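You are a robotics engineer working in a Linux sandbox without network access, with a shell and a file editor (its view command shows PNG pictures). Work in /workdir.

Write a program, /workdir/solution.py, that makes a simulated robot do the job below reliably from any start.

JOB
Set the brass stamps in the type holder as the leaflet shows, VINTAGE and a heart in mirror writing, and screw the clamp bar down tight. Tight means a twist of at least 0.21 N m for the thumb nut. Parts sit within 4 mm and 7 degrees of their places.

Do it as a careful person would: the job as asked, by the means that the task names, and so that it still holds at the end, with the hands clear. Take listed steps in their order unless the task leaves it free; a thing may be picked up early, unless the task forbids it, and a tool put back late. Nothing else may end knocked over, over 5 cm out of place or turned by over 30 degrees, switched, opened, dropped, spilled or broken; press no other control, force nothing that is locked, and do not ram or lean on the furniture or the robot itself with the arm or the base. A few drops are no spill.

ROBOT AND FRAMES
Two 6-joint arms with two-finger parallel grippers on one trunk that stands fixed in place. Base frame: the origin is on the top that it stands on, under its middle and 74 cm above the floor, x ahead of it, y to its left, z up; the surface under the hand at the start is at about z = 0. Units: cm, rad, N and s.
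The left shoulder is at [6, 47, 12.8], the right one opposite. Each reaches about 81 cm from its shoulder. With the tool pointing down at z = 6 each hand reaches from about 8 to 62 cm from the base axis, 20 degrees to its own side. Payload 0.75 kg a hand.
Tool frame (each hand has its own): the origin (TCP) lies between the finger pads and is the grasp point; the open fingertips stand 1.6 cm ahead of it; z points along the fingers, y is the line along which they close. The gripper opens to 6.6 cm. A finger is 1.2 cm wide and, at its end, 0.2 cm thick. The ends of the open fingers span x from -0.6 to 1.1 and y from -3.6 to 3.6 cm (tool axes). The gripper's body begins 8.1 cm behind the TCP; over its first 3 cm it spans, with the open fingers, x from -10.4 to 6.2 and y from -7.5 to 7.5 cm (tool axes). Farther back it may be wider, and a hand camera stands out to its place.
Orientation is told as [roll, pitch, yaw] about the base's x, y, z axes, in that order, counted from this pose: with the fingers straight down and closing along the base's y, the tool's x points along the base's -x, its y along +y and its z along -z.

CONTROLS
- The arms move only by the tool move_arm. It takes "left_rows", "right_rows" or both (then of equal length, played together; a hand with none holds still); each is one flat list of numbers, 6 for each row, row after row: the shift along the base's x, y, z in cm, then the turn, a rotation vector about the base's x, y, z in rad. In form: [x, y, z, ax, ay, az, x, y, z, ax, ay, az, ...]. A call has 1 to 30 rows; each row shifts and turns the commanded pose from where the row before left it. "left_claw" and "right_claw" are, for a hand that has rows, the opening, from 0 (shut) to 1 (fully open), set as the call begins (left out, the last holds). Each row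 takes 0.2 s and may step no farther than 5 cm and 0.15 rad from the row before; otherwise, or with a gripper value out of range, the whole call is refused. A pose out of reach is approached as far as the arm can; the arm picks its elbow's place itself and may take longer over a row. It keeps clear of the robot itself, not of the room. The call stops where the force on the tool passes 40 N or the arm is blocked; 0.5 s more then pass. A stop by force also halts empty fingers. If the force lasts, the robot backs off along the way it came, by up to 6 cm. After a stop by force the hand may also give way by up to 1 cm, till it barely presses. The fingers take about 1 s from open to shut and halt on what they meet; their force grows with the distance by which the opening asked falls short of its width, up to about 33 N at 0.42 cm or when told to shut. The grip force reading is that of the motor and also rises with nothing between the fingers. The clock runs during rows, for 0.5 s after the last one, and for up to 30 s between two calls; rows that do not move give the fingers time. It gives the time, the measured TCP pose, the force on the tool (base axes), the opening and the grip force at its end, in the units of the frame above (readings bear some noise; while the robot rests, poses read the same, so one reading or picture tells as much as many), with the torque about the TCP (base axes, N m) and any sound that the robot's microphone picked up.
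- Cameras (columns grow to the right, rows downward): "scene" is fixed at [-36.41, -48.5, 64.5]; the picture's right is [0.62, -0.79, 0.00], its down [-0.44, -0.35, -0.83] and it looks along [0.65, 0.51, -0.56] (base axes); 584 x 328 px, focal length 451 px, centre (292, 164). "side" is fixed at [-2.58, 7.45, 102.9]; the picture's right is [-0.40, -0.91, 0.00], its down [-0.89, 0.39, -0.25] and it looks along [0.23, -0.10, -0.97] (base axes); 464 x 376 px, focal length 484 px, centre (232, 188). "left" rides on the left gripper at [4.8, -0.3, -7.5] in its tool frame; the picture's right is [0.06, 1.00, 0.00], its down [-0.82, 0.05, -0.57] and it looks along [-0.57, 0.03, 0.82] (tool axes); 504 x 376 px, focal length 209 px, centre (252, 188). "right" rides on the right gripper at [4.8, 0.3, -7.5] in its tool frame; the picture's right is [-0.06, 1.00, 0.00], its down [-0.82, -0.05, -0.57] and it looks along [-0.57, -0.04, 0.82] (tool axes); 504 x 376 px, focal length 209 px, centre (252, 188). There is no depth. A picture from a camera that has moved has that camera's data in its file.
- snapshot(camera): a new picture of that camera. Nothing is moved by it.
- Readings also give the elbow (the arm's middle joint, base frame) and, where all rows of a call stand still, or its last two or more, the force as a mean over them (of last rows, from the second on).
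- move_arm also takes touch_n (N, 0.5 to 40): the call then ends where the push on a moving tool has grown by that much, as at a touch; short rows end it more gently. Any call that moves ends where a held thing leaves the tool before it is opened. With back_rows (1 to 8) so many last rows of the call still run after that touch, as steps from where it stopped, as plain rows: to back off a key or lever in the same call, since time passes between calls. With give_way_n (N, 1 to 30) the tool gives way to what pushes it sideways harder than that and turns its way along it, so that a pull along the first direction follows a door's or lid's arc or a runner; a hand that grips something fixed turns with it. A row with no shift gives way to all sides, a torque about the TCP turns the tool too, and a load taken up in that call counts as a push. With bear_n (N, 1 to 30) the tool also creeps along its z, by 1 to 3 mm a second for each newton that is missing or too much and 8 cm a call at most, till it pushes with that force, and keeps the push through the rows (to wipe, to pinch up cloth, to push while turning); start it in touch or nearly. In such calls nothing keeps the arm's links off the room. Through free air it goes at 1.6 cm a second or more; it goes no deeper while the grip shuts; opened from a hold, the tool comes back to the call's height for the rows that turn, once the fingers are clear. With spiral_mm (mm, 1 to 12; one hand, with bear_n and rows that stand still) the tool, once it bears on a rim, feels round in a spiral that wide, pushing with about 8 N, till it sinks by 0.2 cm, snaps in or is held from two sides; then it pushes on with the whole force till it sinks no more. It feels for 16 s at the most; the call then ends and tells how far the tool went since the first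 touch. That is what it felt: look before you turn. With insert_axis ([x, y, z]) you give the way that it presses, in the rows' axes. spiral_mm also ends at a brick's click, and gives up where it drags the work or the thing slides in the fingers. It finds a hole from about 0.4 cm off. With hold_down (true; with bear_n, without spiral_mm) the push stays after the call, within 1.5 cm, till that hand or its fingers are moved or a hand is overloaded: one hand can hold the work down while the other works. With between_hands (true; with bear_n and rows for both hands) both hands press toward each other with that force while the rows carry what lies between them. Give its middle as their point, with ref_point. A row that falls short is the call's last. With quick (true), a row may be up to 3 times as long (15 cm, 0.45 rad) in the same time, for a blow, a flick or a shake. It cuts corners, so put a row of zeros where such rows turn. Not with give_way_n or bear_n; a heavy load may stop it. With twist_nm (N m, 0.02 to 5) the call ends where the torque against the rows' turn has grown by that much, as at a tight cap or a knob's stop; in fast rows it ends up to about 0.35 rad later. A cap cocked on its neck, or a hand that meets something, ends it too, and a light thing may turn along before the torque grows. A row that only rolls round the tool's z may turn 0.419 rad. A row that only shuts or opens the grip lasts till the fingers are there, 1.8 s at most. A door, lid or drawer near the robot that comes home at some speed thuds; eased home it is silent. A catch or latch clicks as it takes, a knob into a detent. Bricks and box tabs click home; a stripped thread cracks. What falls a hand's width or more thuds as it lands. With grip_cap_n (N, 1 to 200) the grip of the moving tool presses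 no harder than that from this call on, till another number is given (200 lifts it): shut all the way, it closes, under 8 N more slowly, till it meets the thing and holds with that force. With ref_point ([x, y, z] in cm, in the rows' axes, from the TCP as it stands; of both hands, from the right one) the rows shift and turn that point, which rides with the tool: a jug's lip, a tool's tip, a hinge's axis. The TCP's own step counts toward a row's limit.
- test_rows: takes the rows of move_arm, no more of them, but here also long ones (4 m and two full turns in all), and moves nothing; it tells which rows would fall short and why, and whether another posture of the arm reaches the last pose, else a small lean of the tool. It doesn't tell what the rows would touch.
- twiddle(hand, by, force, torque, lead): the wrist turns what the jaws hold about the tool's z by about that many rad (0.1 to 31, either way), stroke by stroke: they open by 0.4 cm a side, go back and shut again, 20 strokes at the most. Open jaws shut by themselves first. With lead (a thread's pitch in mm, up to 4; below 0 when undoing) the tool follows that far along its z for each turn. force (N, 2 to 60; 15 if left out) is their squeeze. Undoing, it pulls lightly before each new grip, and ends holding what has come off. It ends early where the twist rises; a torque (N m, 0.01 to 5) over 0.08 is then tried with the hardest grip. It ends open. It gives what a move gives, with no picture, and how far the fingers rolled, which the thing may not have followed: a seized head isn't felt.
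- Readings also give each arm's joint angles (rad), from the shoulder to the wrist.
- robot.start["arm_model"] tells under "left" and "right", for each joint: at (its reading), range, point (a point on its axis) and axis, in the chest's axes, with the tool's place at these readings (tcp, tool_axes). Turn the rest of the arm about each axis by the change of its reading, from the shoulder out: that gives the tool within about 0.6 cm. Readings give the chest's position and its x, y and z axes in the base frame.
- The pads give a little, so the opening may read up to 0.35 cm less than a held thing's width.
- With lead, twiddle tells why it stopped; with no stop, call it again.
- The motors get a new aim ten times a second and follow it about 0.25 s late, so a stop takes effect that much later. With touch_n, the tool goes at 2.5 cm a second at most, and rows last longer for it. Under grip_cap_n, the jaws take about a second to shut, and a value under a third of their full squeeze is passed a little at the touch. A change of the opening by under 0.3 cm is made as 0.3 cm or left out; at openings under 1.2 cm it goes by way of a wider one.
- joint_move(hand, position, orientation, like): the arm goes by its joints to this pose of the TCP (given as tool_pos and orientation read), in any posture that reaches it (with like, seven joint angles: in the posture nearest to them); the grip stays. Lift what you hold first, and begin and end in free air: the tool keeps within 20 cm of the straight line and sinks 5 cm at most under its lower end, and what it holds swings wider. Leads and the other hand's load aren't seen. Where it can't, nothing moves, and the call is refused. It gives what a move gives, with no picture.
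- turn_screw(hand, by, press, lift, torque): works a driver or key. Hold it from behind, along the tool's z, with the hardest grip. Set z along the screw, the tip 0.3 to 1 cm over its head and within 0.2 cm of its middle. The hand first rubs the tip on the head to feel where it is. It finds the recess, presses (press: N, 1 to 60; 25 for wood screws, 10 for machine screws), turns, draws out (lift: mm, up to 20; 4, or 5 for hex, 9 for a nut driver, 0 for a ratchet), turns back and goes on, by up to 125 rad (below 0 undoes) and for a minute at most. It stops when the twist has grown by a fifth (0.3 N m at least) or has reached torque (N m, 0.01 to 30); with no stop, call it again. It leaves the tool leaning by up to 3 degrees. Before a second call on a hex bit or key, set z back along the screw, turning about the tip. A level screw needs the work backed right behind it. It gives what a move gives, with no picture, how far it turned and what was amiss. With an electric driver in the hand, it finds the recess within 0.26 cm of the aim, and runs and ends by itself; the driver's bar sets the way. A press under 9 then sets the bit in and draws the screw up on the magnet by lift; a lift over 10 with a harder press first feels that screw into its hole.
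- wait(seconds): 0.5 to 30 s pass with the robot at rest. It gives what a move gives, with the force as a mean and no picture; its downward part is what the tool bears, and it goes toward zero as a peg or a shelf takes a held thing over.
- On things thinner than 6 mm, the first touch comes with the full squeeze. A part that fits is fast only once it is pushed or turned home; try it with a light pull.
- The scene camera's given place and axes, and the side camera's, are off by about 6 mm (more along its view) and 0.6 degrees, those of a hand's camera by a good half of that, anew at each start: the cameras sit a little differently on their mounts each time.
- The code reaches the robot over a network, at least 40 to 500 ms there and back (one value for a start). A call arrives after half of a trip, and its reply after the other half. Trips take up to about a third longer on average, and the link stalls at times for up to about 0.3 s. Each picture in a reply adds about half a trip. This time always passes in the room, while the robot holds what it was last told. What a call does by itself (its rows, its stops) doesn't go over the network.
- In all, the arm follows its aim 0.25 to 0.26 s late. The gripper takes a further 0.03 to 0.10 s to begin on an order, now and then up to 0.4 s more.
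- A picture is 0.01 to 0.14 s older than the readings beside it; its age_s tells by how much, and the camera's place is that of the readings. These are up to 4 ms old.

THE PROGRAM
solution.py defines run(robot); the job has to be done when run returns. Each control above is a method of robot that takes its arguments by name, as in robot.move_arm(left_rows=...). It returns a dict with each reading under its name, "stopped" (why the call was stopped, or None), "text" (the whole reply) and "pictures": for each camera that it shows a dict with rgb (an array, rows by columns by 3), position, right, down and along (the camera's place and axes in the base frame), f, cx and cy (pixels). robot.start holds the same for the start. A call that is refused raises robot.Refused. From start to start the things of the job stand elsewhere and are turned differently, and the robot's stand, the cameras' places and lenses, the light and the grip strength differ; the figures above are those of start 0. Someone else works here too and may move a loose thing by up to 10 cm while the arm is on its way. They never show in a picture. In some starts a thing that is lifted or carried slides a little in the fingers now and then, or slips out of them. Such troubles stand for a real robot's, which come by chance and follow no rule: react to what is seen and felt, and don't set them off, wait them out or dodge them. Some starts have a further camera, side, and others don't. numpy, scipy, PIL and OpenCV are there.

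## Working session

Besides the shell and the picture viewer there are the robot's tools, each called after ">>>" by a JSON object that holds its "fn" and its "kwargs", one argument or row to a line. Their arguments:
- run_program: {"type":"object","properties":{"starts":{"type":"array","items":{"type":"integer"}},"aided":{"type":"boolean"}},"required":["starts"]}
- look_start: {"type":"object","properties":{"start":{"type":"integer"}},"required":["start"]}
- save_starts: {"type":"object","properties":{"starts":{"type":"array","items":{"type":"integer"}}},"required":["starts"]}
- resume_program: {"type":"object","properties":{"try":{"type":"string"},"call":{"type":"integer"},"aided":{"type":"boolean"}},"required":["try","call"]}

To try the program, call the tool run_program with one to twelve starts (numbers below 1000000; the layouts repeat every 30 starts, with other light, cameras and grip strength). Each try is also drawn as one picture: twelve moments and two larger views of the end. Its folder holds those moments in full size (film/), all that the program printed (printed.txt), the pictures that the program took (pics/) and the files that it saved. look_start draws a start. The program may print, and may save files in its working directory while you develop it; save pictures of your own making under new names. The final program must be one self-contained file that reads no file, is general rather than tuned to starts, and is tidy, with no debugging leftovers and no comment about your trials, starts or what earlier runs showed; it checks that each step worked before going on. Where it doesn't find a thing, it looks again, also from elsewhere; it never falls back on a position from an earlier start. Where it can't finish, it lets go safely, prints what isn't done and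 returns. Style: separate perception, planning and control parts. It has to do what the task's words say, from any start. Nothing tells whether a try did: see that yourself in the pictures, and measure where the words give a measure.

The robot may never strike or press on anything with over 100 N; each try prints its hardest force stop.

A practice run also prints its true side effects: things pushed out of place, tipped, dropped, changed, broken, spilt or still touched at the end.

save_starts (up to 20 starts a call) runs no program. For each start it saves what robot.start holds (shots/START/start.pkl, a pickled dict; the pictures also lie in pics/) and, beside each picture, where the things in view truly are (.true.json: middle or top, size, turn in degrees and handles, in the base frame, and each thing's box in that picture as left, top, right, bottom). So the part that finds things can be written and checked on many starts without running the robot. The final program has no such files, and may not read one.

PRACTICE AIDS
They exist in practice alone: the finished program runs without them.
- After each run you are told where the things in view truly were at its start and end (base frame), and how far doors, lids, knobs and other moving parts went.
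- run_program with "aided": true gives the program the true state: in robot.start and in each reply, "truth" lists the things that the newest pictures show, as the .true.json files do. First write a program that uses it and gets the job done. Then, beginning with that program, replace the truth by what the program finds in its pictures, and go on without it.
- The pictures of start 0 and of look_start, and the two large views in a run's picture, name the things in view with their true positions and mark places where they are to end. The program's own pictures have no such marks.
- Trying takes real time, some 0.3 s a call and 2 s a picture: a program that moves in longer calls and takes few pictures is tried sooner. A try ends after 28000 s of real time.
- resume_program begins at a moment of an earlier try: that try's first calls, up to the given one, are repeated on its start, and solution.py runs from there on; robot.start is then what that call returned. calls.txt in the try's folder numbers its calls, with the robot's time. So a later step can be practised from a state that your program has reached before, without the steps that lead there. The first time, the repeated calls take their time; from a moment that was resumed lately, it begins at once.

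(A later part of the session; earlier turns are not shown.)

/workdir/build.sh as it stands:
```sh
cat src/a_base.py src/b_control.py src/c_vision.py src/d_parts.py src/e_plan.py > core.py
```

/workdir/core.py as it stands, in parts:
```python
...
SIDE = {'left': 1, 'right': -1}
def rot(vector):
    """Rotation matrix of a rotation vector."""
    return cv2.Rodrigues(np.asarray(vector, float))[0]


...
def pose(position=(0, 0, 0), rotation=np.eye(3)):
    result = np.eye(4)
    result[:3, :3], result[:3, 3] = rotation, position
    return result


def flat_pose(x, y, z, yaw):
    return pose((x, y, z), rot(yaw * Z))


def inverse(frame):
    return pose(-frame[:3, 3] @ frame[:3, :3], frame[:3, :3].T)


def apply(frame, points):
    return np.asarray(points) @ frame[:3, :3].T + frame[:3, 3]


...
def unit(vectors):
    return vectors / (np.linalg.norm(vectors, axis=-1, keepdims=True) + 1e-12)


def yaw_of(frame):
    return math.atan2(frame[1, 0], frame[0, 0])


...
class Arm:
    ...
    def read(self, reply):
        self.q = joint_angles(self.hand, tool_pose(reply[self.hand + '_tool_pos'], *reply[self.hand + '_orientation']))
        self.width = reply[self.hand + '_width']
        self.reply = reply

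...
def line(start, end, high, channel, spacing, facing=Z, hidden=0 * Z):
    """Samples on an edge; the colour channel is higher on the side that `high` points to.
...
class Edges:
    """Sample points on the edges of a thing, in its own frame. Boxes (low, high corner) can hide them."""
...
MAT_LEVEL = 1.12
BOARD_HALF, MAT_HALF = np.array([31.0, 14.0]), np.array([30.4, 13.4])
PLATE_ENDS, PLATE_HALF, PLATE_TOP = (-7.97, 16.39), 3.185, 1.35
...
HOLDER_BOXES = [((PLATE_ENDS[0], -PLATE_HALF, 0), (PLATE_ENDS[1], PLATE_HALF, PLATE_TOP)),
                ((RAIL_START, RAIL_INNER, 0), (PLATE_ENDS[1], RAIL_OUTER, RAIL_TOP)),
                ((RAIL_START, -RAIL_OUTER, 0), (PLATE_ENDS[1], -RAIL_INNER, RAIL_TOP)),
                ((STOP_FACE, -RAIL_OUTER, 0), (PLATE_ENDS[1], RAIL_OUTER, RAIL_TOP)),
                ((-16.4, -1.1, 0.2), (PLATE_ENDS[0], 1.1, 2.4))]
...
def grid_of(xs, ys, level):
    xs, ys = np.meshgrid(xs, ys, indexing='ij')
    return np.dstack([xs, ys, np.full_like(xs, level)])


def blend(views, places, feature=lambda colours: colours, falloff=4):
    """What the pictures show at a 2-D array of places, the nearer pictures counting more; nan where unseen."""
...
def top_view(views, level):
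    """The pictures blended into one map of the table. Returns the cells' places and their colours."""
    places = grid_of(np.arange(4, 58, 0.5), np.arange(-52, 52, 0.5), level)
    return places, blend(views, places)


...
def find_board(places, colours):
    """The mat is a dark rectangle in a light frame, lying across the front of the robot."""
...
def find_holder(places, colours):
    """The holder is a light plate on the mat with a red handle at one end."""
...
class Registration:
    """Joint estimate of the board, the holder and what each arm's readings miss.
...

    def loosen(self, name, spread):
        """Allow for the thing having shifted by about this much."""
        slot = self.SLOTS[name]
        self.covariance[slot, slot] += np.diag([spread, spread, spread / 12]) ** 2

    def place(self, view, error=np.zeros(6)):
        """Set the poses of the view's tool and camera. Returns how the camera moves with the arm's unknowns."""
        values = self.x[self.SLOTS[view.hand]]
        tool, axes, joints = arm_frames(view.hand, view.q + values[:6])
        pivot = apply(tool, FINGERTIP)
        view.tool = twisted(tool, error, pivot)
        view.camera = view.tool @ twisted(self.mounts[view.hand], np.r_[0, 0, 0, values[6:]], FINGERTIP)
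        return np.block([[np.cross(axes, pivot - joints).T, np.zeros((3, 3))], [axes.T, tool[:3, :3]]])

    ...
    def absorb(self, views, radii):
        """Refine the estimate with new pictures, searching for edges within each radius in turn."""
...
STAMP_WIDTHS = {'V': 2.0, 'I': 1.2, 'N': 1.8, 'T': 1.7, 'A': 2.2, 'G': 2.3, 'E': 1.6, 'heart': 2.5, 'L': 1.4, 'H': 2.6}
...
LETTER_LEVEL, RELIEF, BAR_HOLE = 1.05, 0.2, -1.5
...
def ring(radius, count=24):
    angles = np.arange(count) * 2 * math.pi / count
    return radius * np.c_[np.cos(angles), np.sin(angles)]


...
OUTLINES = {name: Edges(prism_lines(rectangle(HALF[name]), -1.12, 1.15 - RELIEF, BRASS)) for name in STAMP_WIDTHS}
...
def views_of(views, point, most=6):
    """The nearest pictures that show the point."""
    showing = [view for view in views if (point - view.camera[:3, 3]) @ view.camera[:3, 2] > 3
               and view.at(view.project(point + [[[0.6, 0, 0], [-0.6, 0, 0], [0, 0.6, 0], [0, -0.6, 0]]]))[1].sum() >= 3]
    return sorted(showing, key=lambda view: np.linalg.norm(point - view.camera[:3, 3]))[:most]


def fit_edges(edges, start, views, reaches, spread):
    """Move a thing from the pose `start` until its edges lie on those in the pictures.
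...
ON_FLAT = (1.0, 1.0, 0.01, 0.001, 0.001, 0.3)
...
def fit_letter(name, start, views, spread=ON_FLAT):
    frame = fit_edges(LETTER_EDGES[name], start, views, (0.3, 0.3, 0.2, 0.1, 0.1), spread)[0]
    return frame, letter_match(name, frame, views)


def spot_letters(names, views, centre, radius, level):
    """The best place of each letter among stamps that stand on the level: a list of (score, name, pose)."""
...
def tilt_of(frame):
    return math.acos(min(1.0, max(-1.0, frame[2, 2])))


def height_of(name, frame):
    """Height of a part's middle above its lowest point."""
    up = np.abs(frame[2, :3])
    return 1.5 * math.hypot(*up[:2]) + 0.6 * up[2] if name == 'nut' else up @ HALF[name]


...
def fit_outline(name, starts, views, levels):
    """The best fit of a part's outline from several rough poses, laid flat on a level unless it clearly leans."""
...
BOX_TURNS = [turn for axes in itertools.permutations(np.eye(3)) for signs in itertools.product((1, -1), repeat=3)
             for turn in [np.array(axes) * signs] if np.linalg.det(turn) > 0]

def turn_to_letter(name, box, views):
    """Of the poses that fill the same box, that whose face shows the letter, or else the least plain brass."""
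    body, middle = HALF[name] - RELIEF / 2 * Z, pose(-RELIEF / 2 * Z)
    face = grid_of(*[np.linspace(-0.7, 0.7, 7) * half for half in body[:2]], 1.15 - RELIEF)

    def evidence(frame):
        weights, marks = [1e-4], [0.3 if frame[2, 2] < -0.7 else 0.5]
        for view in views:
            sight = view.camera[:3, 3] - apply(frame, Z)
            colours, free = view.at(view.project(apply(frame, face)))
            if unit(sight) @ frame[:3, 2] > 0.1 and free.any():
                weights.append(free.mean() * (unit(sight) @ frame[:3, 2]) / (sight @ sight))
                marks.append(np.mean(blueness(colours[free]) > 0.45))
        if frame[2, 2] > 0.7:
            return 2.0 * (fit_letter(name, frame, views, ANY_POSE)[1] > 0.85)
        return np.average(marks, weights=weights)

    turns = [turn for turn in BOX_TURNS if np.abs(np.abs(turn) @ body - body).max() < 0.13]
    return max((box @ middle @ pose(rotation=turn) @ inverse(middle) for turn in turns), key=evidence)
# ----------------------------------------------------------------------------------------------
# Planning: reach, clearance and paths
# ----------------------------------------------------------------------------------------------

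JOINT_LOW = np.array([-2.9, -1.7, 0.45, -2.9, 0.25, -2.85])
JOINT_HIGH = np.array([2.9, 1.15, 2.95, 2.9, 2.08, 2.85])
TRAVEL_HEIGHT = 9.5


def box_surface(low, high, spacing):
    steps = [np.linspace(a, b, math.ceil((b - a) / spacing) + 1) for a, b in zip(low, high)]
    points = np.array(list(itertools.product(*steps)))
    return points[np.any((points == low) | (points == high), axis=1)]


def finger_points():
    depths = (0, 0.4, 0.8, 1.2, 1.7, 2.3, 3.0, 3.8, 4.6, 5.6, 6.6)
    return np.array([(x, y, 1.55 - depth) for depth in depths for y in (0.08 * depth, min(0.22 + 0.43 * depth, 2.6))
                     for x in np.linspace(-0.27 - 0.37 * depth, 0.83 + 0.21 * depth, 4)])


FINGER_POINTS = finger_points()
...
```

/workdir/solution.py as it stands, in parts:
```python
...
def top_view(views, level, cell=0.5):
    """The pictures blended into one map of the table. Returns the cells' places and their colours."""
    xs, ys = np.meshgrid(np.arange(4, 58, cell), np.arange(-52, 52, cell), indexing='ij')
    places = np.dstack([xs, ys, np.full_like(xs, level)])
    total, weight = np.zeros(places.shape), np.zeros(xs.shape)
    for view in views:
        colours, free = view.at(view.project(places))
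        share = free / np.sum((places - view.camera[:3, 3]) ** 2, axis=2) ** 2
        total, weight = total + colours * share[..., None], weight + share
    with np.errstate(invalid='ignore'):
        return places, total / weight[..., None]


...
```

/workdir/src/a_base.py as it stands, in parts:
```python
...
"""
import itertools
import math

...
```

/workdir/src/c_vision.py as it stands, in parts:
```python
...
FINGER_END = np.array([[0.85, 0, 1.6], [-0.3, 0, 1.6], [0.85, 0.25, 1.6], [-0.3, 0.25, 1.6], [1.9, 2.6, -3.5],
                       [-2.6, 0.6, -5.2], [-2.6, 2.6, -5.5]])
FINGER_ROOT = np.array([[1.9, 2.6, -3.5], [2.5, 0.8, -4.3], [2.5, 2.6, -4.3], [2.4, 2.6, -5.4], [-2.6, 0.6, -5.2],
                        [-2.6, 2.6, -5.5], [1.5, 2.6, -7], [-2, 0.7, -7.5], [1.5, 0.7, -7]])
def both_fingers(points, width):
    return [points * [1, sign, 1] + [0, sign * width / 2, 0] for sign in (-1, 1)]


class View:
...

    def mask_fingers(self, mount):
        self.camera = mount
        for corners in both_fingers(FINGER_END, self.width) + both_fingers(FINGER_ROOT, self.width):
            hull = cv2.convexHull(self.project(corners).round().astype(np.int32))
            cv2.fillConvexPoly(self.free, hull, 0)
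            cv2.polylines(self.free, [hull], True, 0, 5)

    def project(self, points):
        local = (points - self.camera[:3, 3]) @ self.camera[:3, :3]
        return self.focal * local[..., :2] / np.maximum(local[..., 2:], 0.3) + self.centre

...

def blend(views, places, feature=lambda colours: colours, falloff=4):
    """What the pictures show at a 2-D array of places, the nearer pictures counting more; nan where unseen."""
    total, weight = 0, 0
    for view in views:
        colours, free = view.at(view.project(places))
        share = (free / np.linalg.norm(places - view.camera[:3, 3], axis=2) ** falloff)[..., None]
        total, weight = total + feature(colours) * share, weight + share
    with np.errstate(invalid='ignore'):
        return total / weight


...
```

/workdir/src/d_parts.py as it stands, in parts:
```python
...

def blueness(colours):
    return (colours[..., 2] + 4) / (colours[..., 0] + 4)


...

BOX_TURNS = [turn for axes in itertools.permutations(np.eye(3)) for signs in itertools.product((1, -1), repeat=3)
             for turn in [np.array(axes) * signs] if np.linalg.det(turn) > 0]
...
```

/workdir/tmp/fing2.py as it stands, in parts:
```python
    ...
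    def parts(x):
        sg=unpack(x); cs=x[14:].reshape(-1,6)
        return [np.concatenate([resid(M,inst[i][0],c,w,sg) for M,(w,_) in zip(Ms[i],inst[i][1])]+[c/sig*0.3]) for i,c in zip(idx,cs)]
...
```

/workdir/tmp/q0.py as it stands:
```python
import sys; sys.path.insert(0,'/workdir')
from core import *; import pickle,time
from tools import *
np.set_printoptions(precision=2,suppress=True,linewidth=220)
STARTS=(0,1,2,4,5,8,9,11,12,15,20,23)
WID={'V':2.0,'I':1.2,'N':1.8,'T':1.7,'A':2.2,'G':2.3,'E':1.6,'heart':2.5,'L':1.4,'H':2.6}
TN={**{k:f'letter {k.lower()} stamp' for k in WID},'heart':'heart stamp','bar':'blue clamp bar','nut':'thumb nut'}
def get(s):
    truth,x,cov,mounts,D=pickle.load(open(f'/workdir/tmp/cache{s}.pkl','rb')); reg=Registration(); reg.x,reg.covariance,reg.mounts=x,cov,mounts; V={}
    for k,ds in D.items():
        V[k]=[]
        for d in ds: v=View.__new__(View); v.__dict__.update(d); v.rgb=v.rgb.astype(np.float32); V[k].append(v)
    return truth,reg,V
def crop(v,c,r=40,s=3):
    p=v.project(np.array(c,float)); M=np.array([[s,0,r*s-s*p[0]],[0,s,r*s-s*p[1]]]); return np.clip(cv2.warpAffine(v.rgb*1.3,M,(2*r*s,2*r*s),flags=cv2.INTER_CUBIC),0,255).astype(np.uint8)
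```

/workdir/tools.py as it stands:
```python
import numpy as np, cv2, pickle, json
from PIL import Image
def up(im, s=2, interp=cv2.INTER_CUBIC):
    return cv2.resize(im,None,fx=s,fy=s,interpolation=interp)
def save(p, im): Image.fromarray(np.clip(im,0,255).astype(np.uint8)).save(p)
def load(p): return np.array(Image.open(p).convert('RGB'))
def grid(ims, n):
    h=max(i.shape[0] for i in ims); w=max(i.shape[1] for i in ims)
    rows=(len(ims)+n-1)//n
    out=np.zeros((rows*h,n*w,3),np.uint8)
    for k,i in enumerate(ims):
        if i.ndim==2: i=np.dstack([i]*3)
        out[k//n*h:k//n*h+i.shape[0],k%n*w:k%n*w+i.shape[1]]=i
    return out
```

View /workdir/tmp/a.png

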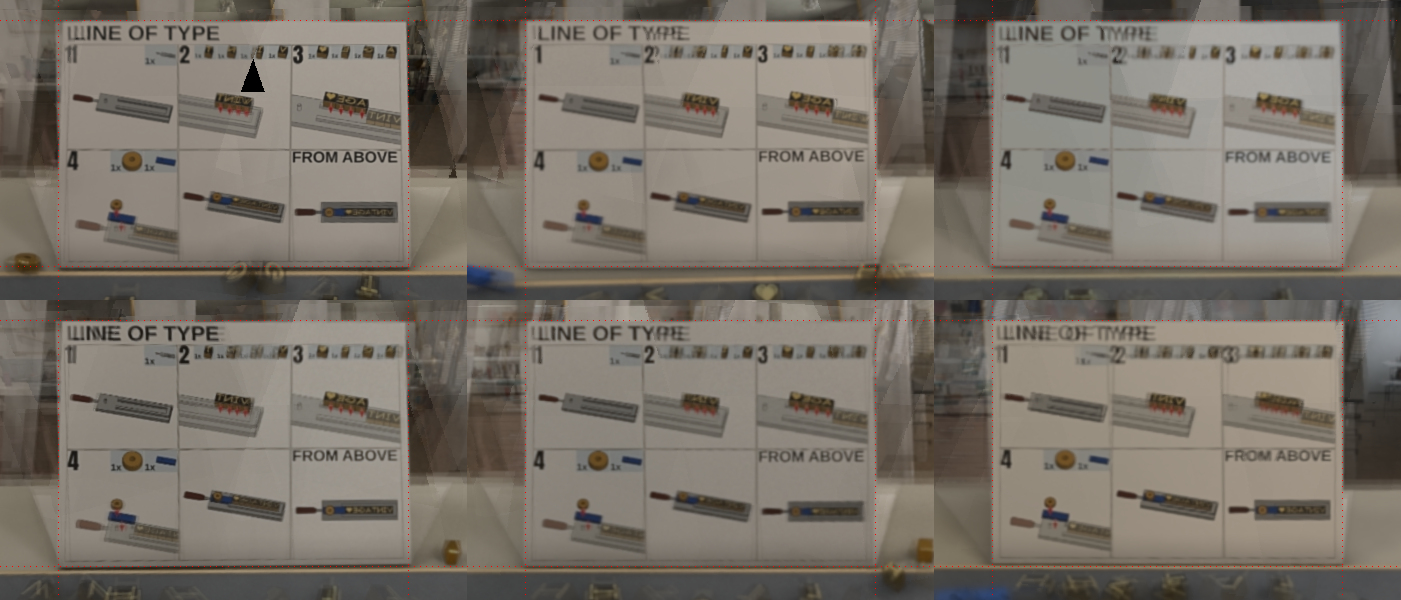

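```bash
cd /workdir
python - <<'EOF'
s=open('src/d_parts.py').read()
s=s[:s.index('def turn_to_letter')]
s+='''def turn_to_letter(name, box, views):
    """Of the poses that fill the same box, that whose face shows the letter, or else one whose face is unseen."""
    body, middle = HALF[name] - RELIEF / 2 * Z, pose(-RELIEF / 2 * Z)

    def evidence(frame):
        facing = [view for view in views if unit(view.camera[:3, 3] - apply(frame, Z)) @ frame[:3, 2] > 0.35]
        if not facing:
            return 0.6 if frame[2, 2] < -0.7 else 0.7
        match = fit_letter(name, frame, facing, (0.1, 0.1, 0.1, 0.03, 0.03, 0.03))[1]
        return match if match > 0.8 else match / 2

    frames = [box @ middle @ pose(rotation=turn) @ inverse(middle) for turn in BOX_TURNS
              if np.abs(np.abs(turn) @ body - body).max() < 0.13]
    return max(((frame, evidence(frame)) for frame in frames), key=lambda entry: entry[1])


def turn_to_hole(frame, views):
    """The bar's pose with the upper face on top and the hole at the end where the pictures show it."""
    def hole_contrast(candidate):
        face = np.sign(candidate[:3, 2] @ (views[0].camera[:3, 3] - candidate[:3, 3])) * 0.5 * Z
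        inner, outer = (blend(views, apply(candidate, np.c_[ring(radius), np.zeros(24)] + face + BAR_HOLE * X)[None])[0]
                        for radius in (0.25, 0.8))
        return np.nan_to_num(np.abs(inner - outer)).sum()

    if frame[2, 2] < 0:
        frame = frame @ pose(rotation=rot(math.pi * X))
    return max(frame, frame @ pose(rotation=rot(math.pi * Z)), key=hole_contrast)


def is_upright(frame):
    return tilt_of(frame) < 0.9


# The leaflet's frame lies in the middle of its foot, z up along the sheet and x into it.
LEAFLET_HALF_WIDTH, LEAFLET_HEIGHT, LEAFLET_LEAN = 21.0, 29.5, 0.45
LEAFLET_EDGES = Edges([line((0, y, 1), (0, y, LEAFLET_HEIGHT), Y, 0 * X, 1, -X) for y in (-LEAFLET_HALF_WIDTH, LEAFLET_HALF_WIDTH)]
                      + [line((0, -LEAFLET_HALF_WIDTH, LEAFLET_HEIGHT), (0, LEAFLET_HALF_WIDTH, LEAFLET_HEIGHT), Z, 0 * X, 1, -X)])


def find_leaflet(board, views):
    """The leaflet stands behind the board. Returns its pose and how well the pictures bear it out."""
    ahead = [view for view in views if view.camera[0, 2] > 0.3]
    starts = [board @ flat_pose(along, BOARD_HALF[1] + back, -MAT_LEVEL, math.pi / 2) @ pose(rotation=rot(LEAFLET_LEAN * Y))
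              for back in (2, 6) for along in range(-12, 13, 3)]
    return max((fit_edges(LEAFLET_EDGES, start, ahead, (2, 2, 1.5, 1, 0.5, 0.3, 0.1), (2, 2, 0.01, 0.001, 0.001, 0.05))
                for start in starts), key=lambda fit: fit[1])


def inside(frame, points, low, high):
    """Which points lie over the rectangle from low to high in the frame."""
    local = apply(inverse(frame), points)[..., :2]
    return np.all((local > low[:2]) & (local < high[:2]), axis=-1)


FLOOR = 1.38


class Scene:
    """What the pictures have shown of the work: poses in the base frame."""

    def __init__(self):
        self.registration = Registration()
        self.gains, self.parts, self.unknown, self.leaflet = {}, {}, [], None

    @property
    def board(self):
        return self.registration.frame('board')

    @property
    def holder(self):
        return self.registration.frame('holder')

    def on_holder(self, points):
        return inside(self.holder, points, *HOLDER_BOXES[0])

    def ground(self, points):
        """Height of the table, the board or the holder's plate under the points."""
        return np.where(self.on_holder(points), MAT_LEVEL + FLOOR, MAT_LEVEL * inside(self.board, points, -BOARD_HALF, BOARD_HALF))

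    def levels_near(self, point):
        return np.unique(self.ground(point + np.c_[ring(1.8, 8), np.zeros(8)]))

    def carry_along(self, holder_before):
        """What lies on the holder has moved with it."""
        for name, frame in self.parts.items():
            if inside(holder_before, frame[:3, 3], *HOLDER_BOXES[0]):
                self.parts[name] = self.holder @ inverse(holder_before) @ frame

    def register(self, views):
        """Find the board, the holder and the leaflet in pictures from all over the table."""
        registration, before = self.registration, self.holder
        for view in views:
            registration.place(view)
        places, colours = top_view(views, MAT_LEVEL + 0.5)
        registration.restart('board', find_board(places, colours))
        if not self.gains:
            mat = places[inside(self.board, places, 2 - MAT_HALF, MAT_HALF - 2)][None]
            for hand in SIDE:
                own = [view for view in views if view.hand == hand]
                self.gains[hand] = (70 / np.nanmedian(blend(own, mat)[0], axis=0)).astype(np.float32)
                for view in own:
                    view.rgb *= self.gains[hand]
        registration.restart('holder', find_holder(*top_view(views, MAT_LEVEL + PLATE_TOP)))
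        registration.absorb(views, (24, 24, 16, 16, 10, 10, 6, 6, 4, 3, 2, 2))
        self.carry_along(before)
        self.leaflet, support = find_leaflet(self.board, views)
        return min(support, *[support_of(name, views) for name in ('board', 'holder')]) > 0.35

    def track(self, view):
        """Refine the poses of the arm and the holder with one picture. False if the holder is not in its place."""
        registration, before = self.registration, self.holder
        saved = registration.x.copy(), registration.covariance.copy()
        registration.loosen(view.hand, 0.15)
        registration.absorb([view], (8, 5, 3, 2, 2))
        if view.support['holder'][1] > 25 and support_of('holder', [view]) < 0.35:
            registration.x, registration.covariance = saved
            registration.place(view)
            return False
        self.carry_along(before)
        return True

    def confirm(self, name, views):
        """Check that a part is about where it was, and refine its pose."""
        frame = self.parts[name]
        views = views_of(views, frame[:3, 3])
        if not views:
            return False
        if name in STAMP_WIDTHS and is_upright(frame):
            frame, score = fit_letter(name, frame, views)
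            found = score > 0.84
        else:
            frame, score = fit_edges(OUTLINES[name], frame, views, (0.6, 0.4, 0.3, 0.2, 0.1, 0.1), ON_FLAT)
            found = score > 0.4
        if found:
            self.parts[name] = frame
        return found

    def blobs(self, views, near=None):
        """Patches in the colours of the parts that no known part accounts for: a list of (blue, places)."""
        places = grid_of(np.arange(6, 56, 0.25), np.arange(-50, 50, 0.25), 0.0)
        places[..., 2] = self.ground(places) + 0.7
        free = ~inside(self.holder, places, (-17.5, -1.9), (PLATE_ENDS[0] - 1, 1.9))
        free &= ~inside(self.leaflet, places, (-1, -LEAFLET_HALF_WIDTH), (99, LEAFLET_HALF_WIDTH))
        if near is not None:
            free &= np.linalg.norm(places - near, axis=2) < 7
        for name, frame in self.parts.items():
            free &= np.any(np.abs(apply(inverse(frame), places)) > HALF[name] + (0.6, 0.6, 1.2), axis=2)
        votes, found = np.nan_to_num(blend(views, places, part_tints, 2)), []
        for blue in (0, 1):
            mask = cv2.morphologyEx(np.uint8((votes[..., blue] > 0.7) & free), cv2.MORPH_OPEN, np.ones((4, 4)))
            count, labels = cv2.connectedComponents(mask)
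            found += [(blue, places[labels == k]) for k in range(1, count) if np.sum(labels == k) > 20]
        return found

    def find_letters(self, places, views, least):
        """Take in the upright stamps in a patch whose letters match at least so well."""
        centre, candidates = places.mean(0), []
        radius = np.linalg.norm(places - centre, axis=1).max() + 1.2
        for level in self.levels_near(centre):
            for score, name, frame in spot_letters(STAMP_WIDTHS, views_of(views, centre), centre, radius, level):
                if score > 0.7:
                    candidates.append((name, *fit_letter(name, frame, views_of(views, frame[:3, 3]))))
        taken = False
        for name, frame, score in sorted(candidates, key=lambda entry: -entry[2]):
            nearest = min([np.linalg.norm((frame - other)[:2, 3]) - HALF[known].min() for known, other in self.parts.items()] + [9])
            if score > (least if name not in self.parts else 0.95) and nearest > 0.7 * HALF[name].min():
                self.parts[name], taken = frame, True
        return taken

    def fit_patch(self, name, places, views):
        """The pose of a part that fits a patch best, and a score for it."""
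        centre = places.mean(0)
        views, levels = views_of(views, centre, 8), self.levels_near(centre)
        if not views:
            return None, 0.0
        if name == 'bar':
            along = np.linalg.svd(places[:, :2] - centre[:2], full_matrices=False)[2][0]
            turns = [rot(math.atan2(along[1], along[0]) * Z) @ rot(roll * X) for roll in (0, -0.5, 0.5, math.pi / 2)]
        elif name == 'nut':
            turns = [np.eye(3)] + [rot(yaw * Z) @ rot(tilt * X) for tilt in (0.5, 1.5) for yaw in np.arange(6) * math.pi / 3]
        else:
            turns = [rot(yaw * Z) @ rot(axis * math.pi / 2) for axis in (0 * X, X, Y) for yaw in np.arange(6) * math.pi / 6]
        starts = [pose((*centre[:2], level + height_of(name, pose(rotation=turn))), turn) for turn in turns for level in levels]
        frame, score = fit_outline(name, starts, views, levels)
        if name == 'bar':
            return turn_to_hole(frame, views), score
        if name == 'nut':
            return frame if frame[2, 2] > 0 else frame @ pose(rotation=rot(math.pi * X)), score
        frame, evidence = turn_to_letter(name, frame, views)
        return frame, score + 0.3 * (evidence - 0.7)

    def identify(self, views, near=None, close=False):
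        """Find the parts that are not yet known. From afar, only what is beyond doubt is taken in.

        What is left over is kept in `unknown`, to be looked at more closely or kept clear of.
        """
        while any([self.find_letters(places, views, 0.86 if close else 0.94)
                   for blue, places in self.blobs(views, near) if not blue]):
            pass
        fits = [(name, *self.fit_patch(name, places, views)) for blue, places in self.blobs(views, near)
                for name in HALF if name not in self.parts and (name == 'bar') == blue and (close or name == 'nut')]
        for name, frame, score in sorted(fits, key=lambda entry: -entry[2]):
            clear = score > 0.45 if close else score > 0.7 and tilt_of(frame) < 0.02
            if clear and name not in self.parts and all(
                    np.linalg.norm((frame - other)[:3, 3]) > 1.0 for other in self.parts.values()):
                self.parts[name] = frame
        kept = [spot for spot in self.unknown if near is not None and np.linalg.norm(spot - near) > 7]
        self.unknown = kept + [places.mean(0) for _, places in self.blobs(views, near)]
'''
open('src/d_parts.py','w').write(s)
s=open('src/c_vision.py').read()
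old=s[s.index('    def loosen(self'):s.index('    def place(self')]
new='''    def restart(self, name, values):
        """Begin anew with the board or the holder from a rough x, y and yaw."""
        slot = self.SLOTS[name]
        self.x[slot] = values
        self.covariance[slot, slot] += np.diag([3, 3, 0.1]) ** 2

    def loosen(self, hand, spread):
        """Allow for the arm's errors having changed a little, and the holder having shifted by about this much."""
        self.covariance[self.SLOTS[hand], self.SLOTS[hand]] += np.eye(9) * 0.0004 ** 2
        self.covariance[self.SLOTS['holder'], self.SLOTS['holder']] += np.diag([spread, spread, spread / 12]) ** 2

'''
s=s.replace(old,new)
s=s.rstrip()+'''


def support_of(name, views):
    """The share of the board's or the holder's edges that were found in registered pictures."""
    found, expected = np.sum([view.support[name] for view in views], axis=0)
    return found / max(expected, 1)


'''
open('src/c_vision.py','w').write(s)
EOF
sh build.sh; cat > tmp/q5.py <<'EOF'
import sys; sys.path.insert(0,'/workdir/tmp')
from q0 import *
for s in ([int(a) for a in sys.argv[1:]] or STARTS):
    truth,reg,V=get(s); sc=Scene(); sc.registration=reg; sc.gains={'left':1,'right':1}; t0=time.time()
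    ok=sc.register(V['survey']); t=truth['leaflet']; t1=time.time()
    print(s,ok,'leaflet',sc.leaflet[:2,3]-t['c'][:2]+[9.1,0],'support',[round(support_of(n,V['survey']),2) for n in ('board','holder')],'%.1fs'%(t1-t0),end=' ')
    views=list(V['survey']); sc.identify(views); print('unsure',[n for n in HALF if n not in sc.parts],len(sc.unknown),'%.1fs'%(time.time()-t1),end=' ')
    for p in sc.unknown:
        n=min(TN,key=lambda n:np.linalg.norm(truth[TN[n]]['c']-p))
        if np.linalg.norm(truth[TN[n]]['c']-p)>2.5: print('SPURIOUS',p,end=' ')
        else: views+=V[TN[n]]
    for v in views[24:]: reg.place(v,v.error)
    t1=time.time(); sc.identify(views,close=True); print('missing',[n for n in HALF if n not in sc.parts],sc.unknown,'%.1fs'%(time.time()-t1))
    for n,F in sc.parts.items():
        t=truth[TN[n]]; d=F[:3,3]-t['c']; dy=(np.degrees(yaw_of(F))-t['yaw']+180)%360-180
        if n in 'INH': dy=(dy+90)%180-90
        if n=='nut' or t['tilt']>80: dy=0
        if np.linalg.norm(d)>.7 or abs(dy)>4 or abs(np.degrees(tilt_of(F))-t['tilt'])>5 or t['tilt']>80: print('    ',n,d,dy,np.degrees(tilt_of(F)),t['tilt'],F[:3,2])
EOF
python tmp/q5.py
```

```text
0 True leaflet [0.49 0.17] support [np.float64(0.96), np.float64(0.97)] 1.3s unsure ['bar', 'nut'] 2 1.7s missing [] [] 1.1s
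1 True leaflet [0.35 0.06] support [np.float64(0.91), np.float64(0.96)] 1.3s unsure ['T', 'A', 'bar', 'nut'] 4 2.4s missing [] [] 1.5s
     A [-0.27  0.02 -1.15] -0.5157824579630699 0.0007477019892379413 0 [0. 0. 1.]
     T [ 0.46 -0.06 -1.15] -0.9967048587504621 0.0023348709718610168 0 [-0. -0.  1.]
2 True leaflet [-0.03 -0.15] support [np.float64(0.97), np.float64(0.94)] 1.3s unsure ['I', 'N', 'T', 'A', 'bar', 'nut'] 5 2.3s missing ['I'] [] 1.8s
     A [-0.66  0.19 -1.15] 1.110458719376993 0.0013158950948782338 0 [ 0. -0.  1.]
4 True leaflet [ 0.13 -0.15] support [np.float64(0.84), np.float64(0.96)] 1.3s unsure ['I', 'bar'] 2 1.6s missing [] [] 1.0s
     I [-0.06 -0.19  0.02] 0 90.00261884271367 90 [ 0.99 -0.16 -0.  ]
     bar [ 0.72 -0.09  0.04] 0.29427651063059557 0.0057981471212282445 0 [-0. -0.  1.]
5 True leaflet [0.52 0.38] support [np.float64(0.84), np.float64(0.94)] 1.4s unsure ['I', 'N', 'bar'] 3 2.1s missing [] [] 1.3s
     N [0.24 0.25 0.02] 0 89.99960682088995 90 [ 1.   -0.06  0.  ]
8 True leaflet [0.54 0.23] support [np.float64(0.97), np.float64(0.95)] 1.4s unsure ['N', 'A', 'H', 'bar', 'nut'] 5 2.5s missing [] [] 2.4s
     N [0.27 0.06 0.03] 0 89.98081899013287 90 [ 0.48 -0.88  0.  ]
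9 True leaflet [0.38 0.4 ] support [np.float64(0.83), np.float64(0.96)] 1.4s unsure ['T', 'A', 'G', 'bar', 'nut'] 5 2.2s missing [] [] 1.5s
11 True leaflet [0.3  0.09] support [np.float64(0.96), np.float64(0.96)] 1.4s unsure ['T', 'A', 'H', 'bar', 'nut'] 5 2.4s missing [] [] 2.5s
     A [0.2  0.02 0.  ] 0 89.99869228531497 90 [ 0.95 -0.32  0.  ]
12 True leaflet [ 0.07 -0.07] support [np.float64(0.93), np.float64(0.95)] 1.5s unsure ['V', 'E', 'L', 'bar', 'nut'] 5 2.6s SPURIOUS [43.54 -8.91  0.86] missing [] [] 2.6s
     E [ 0.15 -0.02  0.  ] 0 89.99206481421166 90 [ 0.91 -0.42  0.  ]
15 True leaflet [0.34 0.1 ] support [np.float64(0.94), np.float64(0.96)] 1.4s unsure ['I', 'A', 'bar'] 3 2.0s missing [] [] 1.2s
     A [-0.02  0.01  0.02] 0 89.98909165940195 90 [-0.02 -1.    0.  ]
20 True leaflet [0.1  0.02] support [np.float64(0.93), np.float64(0.95)] 1.3s unsure ['I', 'T', 'A', 'bar'] 4 2.3s missing [] [] 2.2s
     I [0.19 0.2  0.02] 0 90.00785565401054 90 [ 0.02  1.   -0.  ]
     A [0.15 0.17 0.03] 0 90.01320618044882 90 [ 0.1  1.  -0. ]
23 True leaflet [0.92 0.43] support [np.float64(0.87), np.float64(0.94)] 1.3s unsure ['V', 'A', 'G', 'bar'] 4 2.4s missing [] [] 1.3s
     A [-0.05  0.07 -0.  ] 0 90.00306019737157 90 [ 0.22 -0.98 -0.  ]
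```

```bash
cd /workdir && python - <<'EOF'
s=open('src/c_vision.py').read()
old=s[s.index('    def mask_fingers'):s.index('    def project')]
new='''    def blank(self, image, corners, margin):
        """Zero the part of an image that shows the solid with these corners."""
        if np.all((corners - self.camera[:3, 3]) @ self.camera[:3, 2] > 0.3):
            hull = cv2.convexHull(self.project(corners).round().astype(np.int32))
            cv2.fillConvexPoly(image, hull, 0)
            cv2.polylines(image, [hull], True, 0, 2 * margin + 1)

    def mask_fingers(self, mount):
        self.camera = mount
        for corners in both_fingers(FINGER_END, self.width) + both_fingers(FINGER_ROOT, self.width):
            self.blank(self.free, corners, 2)

'''
s=s.replace(old,new)
s=s.replace("        if np.all((corners - self.camera[:3, 3]) @ self.camera[:3, 2] > 0.3):","        if np.mean((corners - self.camera[:3, 3]) @ self.camera[:3, 2]) > 1:")
s=s.replace("def blend(views, places, feature=lambda colours: colours, falloff=4):","def blend(views, places, falloff=4):").replace("feature(colours) * share","colours * share")
open('src/c_vision.py','w').write(s)
s=open('src/d_parts.py').read()
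old=s[s.index('def blueness'):s.index('BOX_TURNS =')]
new='''def corners_of(name, margin=0.0):
    return np.array(list(itertools.product((1, -1), repeat=3))) * (HALF[name] + margin)


def tinted(view, parts):
    """A copy of the view that tells how much each pixel has the colour of brass and of the bar, but for known parts."""
    view, blueness = copy.copy(view), (view.rgb[..., 2] + 4) / (view.rgb[..., 0] + 4)
    view.rgb = np.clip(np.dstack([(0.8 - blueness) / 0.15, (blueness - 1.2) / 0.2]), 0, 1)
    for name, frame in parts.items():
        view.blank(view.rgb, apply(frame, corners_of(name, 0.1)), 1)
    return view


'''
s=s.replace(old,new)
s=s.replace('''        for name, frame in self.parts.items():
            free &= np.any(np.abs(apply(inverse(frame), places)) > HALF[name] + (0.6, 0.6, 1.2), axis=2)
        votes, found = np.nan_to_num(blend(views, places, part_tints, 2)), []
''','''        votes, found = np.nan_to_num(blend((tinted(view, self.parts) for view in views), places, 2)), []
''')
s=s.replace('''            if score > (least if name not in self.parts else 0.95) and nearest > 0.7 * HALF[name].min():''','''            stands = np.abs(self.levels_near(frame[:3, 3], 0.3) + 1.15 - frame[2, 3]).min() < 0.2
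            if score > (least if name not in self.parts else 0.95) and stands and nearest > 0.7 * HALF[name].min():''')
s=s.replace('''    def levels_near(self, point):
        return np.unique(self.ground(point + np.c_[ring(1.8, 8), np.zeros(8)]))''','''    def levels_near(self, point, radius=2.5):
        return np.unique(self.ground(point + np.c_[ring(radius, 8), np.zeros(8)]))''')
open('src/d_parts.py','w').write(s)
s=open('src/a_base.py').read().replace("import itertools\n","import copy\nimport itertools\n"); open('src/a_base.py','w').write(s)
EOF
sh build.sh; python tmp/q5.py | grep -v "^     . .* 90 \["; cat > tmp/q6.py <<'EOF'
import sys; sys.path.insert(0,'/workdir/tmp')
from q0 import *
ims=[]
for s in (2,12,9,23):
    truth,reg,V=get(s); sc=Scene(); sc.registration=reg
    P=grid_of(np.arange(6, 56, 0.25), np.arange(-50, 50, 0.25), 0.0); P[...,2]=sc.ground(P)+.7
    v=np.nan_to_num(blend((tinted(v,{}) for v in V['survey']),P,2))
    ims.append(up((np.dstack([v[...,0],v[...,0]>.7,v[...,1]])*255).astype(np.uint8)[::-1,::-1],2,cv2.INTER_NEAREST))
save('tmp/a.png',grid(ims,2))
EOF
python tmp/q6.py
```

```text
0 True leaflet [0.49 0.17] support [np.float64(0.96), np.float64(0.97)] 1.4s unsure ['bar', 'nut'] 2 1.8s missing [] [] 1.1s
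1 True leaflet [0.35 0.06] support [np.float64(0.91), np.float64(0.96)] 1.4s unsure ['T', 'A', 'bar', 'nut'] 4 2.6s missing [] [] 2.6s
2 True leaflet [-0.03 -0.15] support [np.float64(0.97), np.float64(0.94)] 1.4s unsure ['I', 'N', 'T', 'A', 'bar', 'nut'] 5 2.2s missing ['I'] [] 1.8s
     A [-0.67  0.19 -1.15] 1.3602035388499587 0.0013882624649259967 0 [ 0. -0.  1.]
4 True leaflet [ 0.13 -0.15] support [np.float64(0.84), np.float64(0.96)] 1.4s unsure ['I', 'bar'] 2 1.7s missing [] [] 1.1s
     bar [ 1.19 -0.13  0.04] 0.2568342998663127 0.008677677648661357 0 [ 0. -0.  1.]
5 True leaflet [0.52 0.38] support [np.float64(0.84), np.float64(0.94)] 1.4s unsure ['I', 'N', 'bar'] 3 2.3s missing [] [] 1.2s
8 True leaflet [0.54 0.23] support [np.float64(0.97), np.float64(0.95)] 1.4s unsure ['N', 'A', 'H', 'bar', 'nut'] 5 2.7s missing [] [] 2.5s
9 True leaflet [0.38 0.4 ] support [np.float64(0.83), np.float64(0.96)] 1.3s unsure ['T', 'A', 'G', 'bar', 'nut'] 5 2.1s missing [] [] 1.4s
11 True leaflet [0.3  0.09] support [np.float64(0.96), np.float64(0.96)] 1.4s unsure ['T', 'A', 'H', 'bar', 'nut'] 5 2.7s missing [] [] 2.3s
12 True leaflet [ 0.07 -0.07] support [np.float64(0.93), np.float64(0.95)] 1.3s unsure ['V', 'E', 'L', 'bar', 'nut'] 4 2.2s missing [] [] 2.4s
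15 True leaflet [0.34 0.1 ] support [np.float64(0.94), np.float64(0.96)] 1.2s unsure ['I', 'A', 'bar'] 3 2.1s missing [] [] 1.3s
20 True leaflet [0.1  0.02] support [np.float64(0.93), np.float64(0.95)] 1.3s unsure ['I', 'T', 'A', 'bar'] 4 2.3s missing [] [] 2.2s
23 True leaflet [0.92 0.43] support [np.float64(0.87), np.float64(0.94)] 1.2s unsure ['V', 'A', 'G', 'bar'] 4 2.3s missing [] [] 1.4s
```

View /workdir/tmp/a.png

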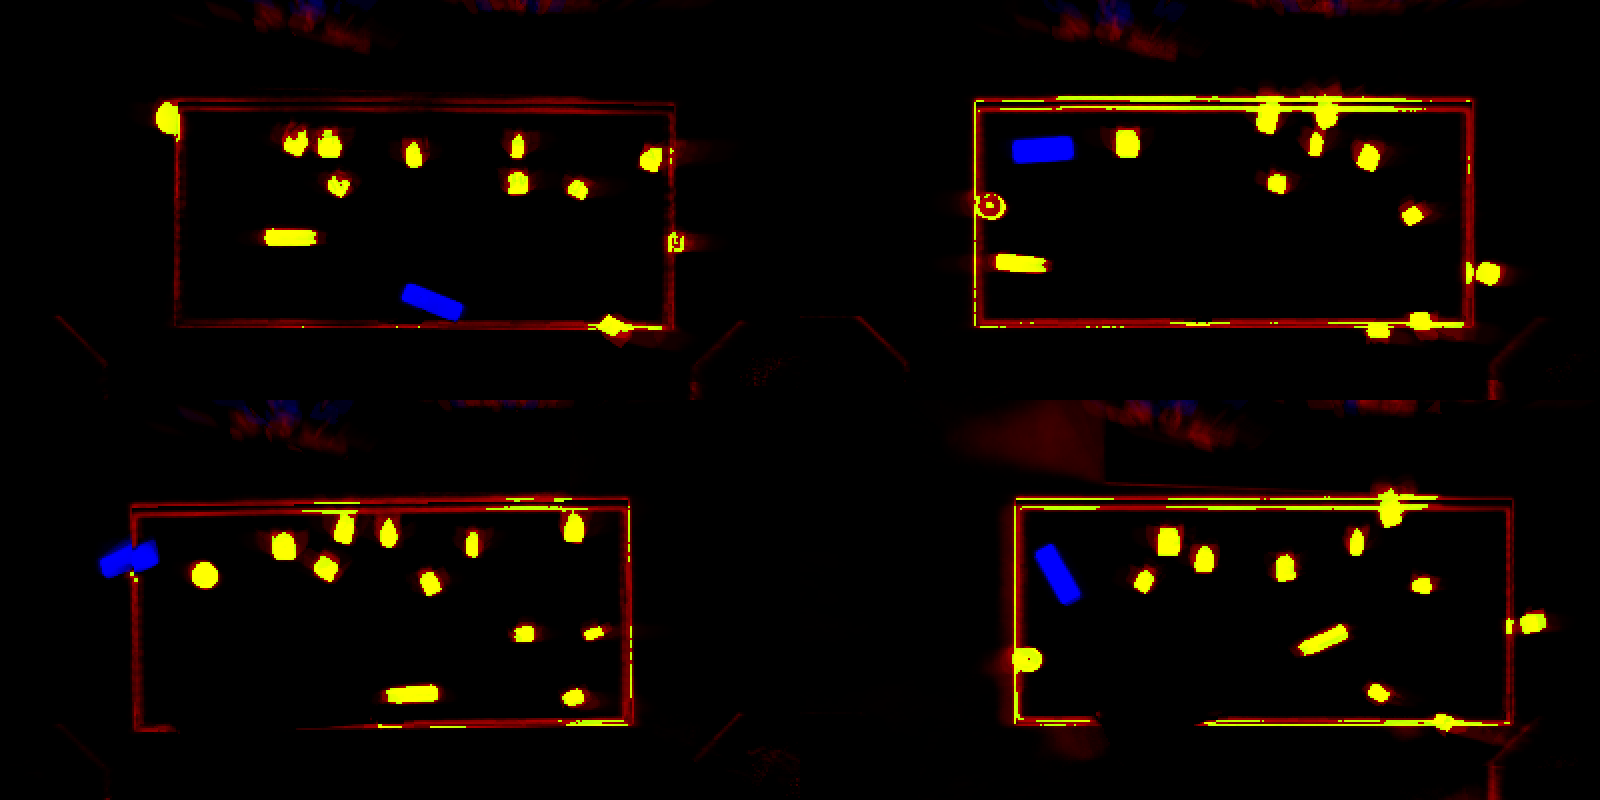

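```bash
cd /workdir && cat > tmp/q6.py <<'EOF'
import sys; sys.path.insert(0,'/workdir/tmp')
from q0 import *
res={}
for s in STARTS:
    truth,reg,V=get(s); sc=Scene(); sc.registration=reg; sc.leaflet=find_leaflet(sc.board,V['survey'])[0]
    P=grid_of(np.arange(6, 56, 0.25), np.arange(-50, 50, 0.25), 0.0); P[...,2]=sc.ground(P)+.7
    free = ~inside(sc.holder, P, (-17.5, -1.9), (PLATE_ENDS[0] - 1, 1.9))& ~inside(sc.leaflet, P, (-1, -LEAFLET_HALF_WIDTH), (99, LEAFLET_HALF_WIDTH))
    v=np.nan_to_num(blend((tinted(v,{}) for v in V['survey']),P,2)).max(2)
    C=np.array([truth[t]['c'] for t in TN.values()])
    for th in (.4,.5,.6):
      for k in (3,4):
        m=cv2.morphologyEx(np.uint8((v>th)&free),cv2.MORPH_OPEN,np.ones((k,k))); n,L=cv2.connectedComponents(m)
        B=[P[L==i] for i in range(1,n) if (L==i).sum()>20]
        area=[sum(int((np.linalg.norm(b[:,:2]-c[:2],axis=1)<1.8).sum()) for b in B) for c in C]
        off=[min(np.linalg.norm(b.mean(0)[:2]-c[:2]) for b in B) for c in C]
        sp=[b for b in B if np.linalg.norm(C[:,:2]-b.mean(0)[:2],axis=1).min()>2.5]
        res.setdefault((th,k),[]).append((min(area),round(max(off),1),len(sp),len(B)))
for k,r in res.items(): print(k,np.array(r).T)
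EOF
python tmp/q6.py
```

```text
(0.4, 3) [[ 72.   66.   88.   97.   96.   98.   63.   63.   91.   82.  101.   86. ]
 [  1.7   2.6   0.7   2.1   6.7  10.    4.    3.5   7.    6.5   9.3   4.6]
 [  7.   11.    1.   11.   11.    4.   12.   14.   10.   10.    9.    4. ]
 [ 19.   22.   13.   23.   22.   13.   23.   24.   18.   19.   20.   15. ]]
(0.4, 4) [[66.  67.  83.  91.  82.  85.  62.  60.  86.  73.  95.  79. ]
 [ 1.1  1.4  0.7  2.   1.7  2.7  1.7  1.1  5.6  1.   1.4  1.4]
 [ 6.   8.   1.   5.   7.   9.   2.   7.  12.   6.   2.  10. ]
 [18.  20.  13.  17.  19.  20.  14.  20.  22.  18.  14.  22. ]]
(0.5, 3) [[61.  62.  77.  87.  78.  73.  58.  51.  81.  70.  86.  74. ]
 [ 1.1  0.8  0.6  0.6  1.5  9.7  1.4  8.   7.2  4.4  7.5  3.9]
 [ 4.   4.   0.   6.   8.  11.   5.   5.   4.   5.   4.   5. ]
 [16.  16.  12.  18.  20.  21.  17.  16.  13.  16.  14.  16. ]]
(0.5, 4) [[55.  60.  63.  82.  76.  69.  52.  51.  76.  67.  80.  74. ]
 [ 0.7  1.1  0.8  0.7  1.5  2.8  1.7  1.1  1.3  0.9  1.2  1.2]
 [ 1.   1.   0.   1.   1.   4.   1.   0.   0.   0.   1.   2. ]
 [13.  13.  12.  13.  13.  15.  13.  12.  12.  12.  13.  14. ]]
(0.6, 3) [[47.  52.  64.  74.  68.  67.  49.  49.  73.  65.  81.  71. ]
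 [ 0.7  0.7  0.8  0.6  0.9  0.5  1.   5.7  4.4  0.8  1.6  1.9]
 [ 1.   3.   0.   3.   5.  10.   1.   4.   7.   2.   2.   4. ]
 [13.  15.  12.  15.  17.  22.  13.  14.  18.  14.  14.  16. ]]
(0.6, 4) [[47.  43.  24.  70.  65.  64.  46.  49.  59.  65.  75.  67. ]
 [ 0.8  0.9  1.   0.7  1.1  0.8  1.2  1.   1.3  0.8  1.1  1. ]
 [ 0.   0.   0.   0.   0.   1.   0.   0.   0.   0.   0.   0. ]
 [12.  12.  12.  12.  12.  13.  12.  12.  13.  12.  12.  12. ]]
```

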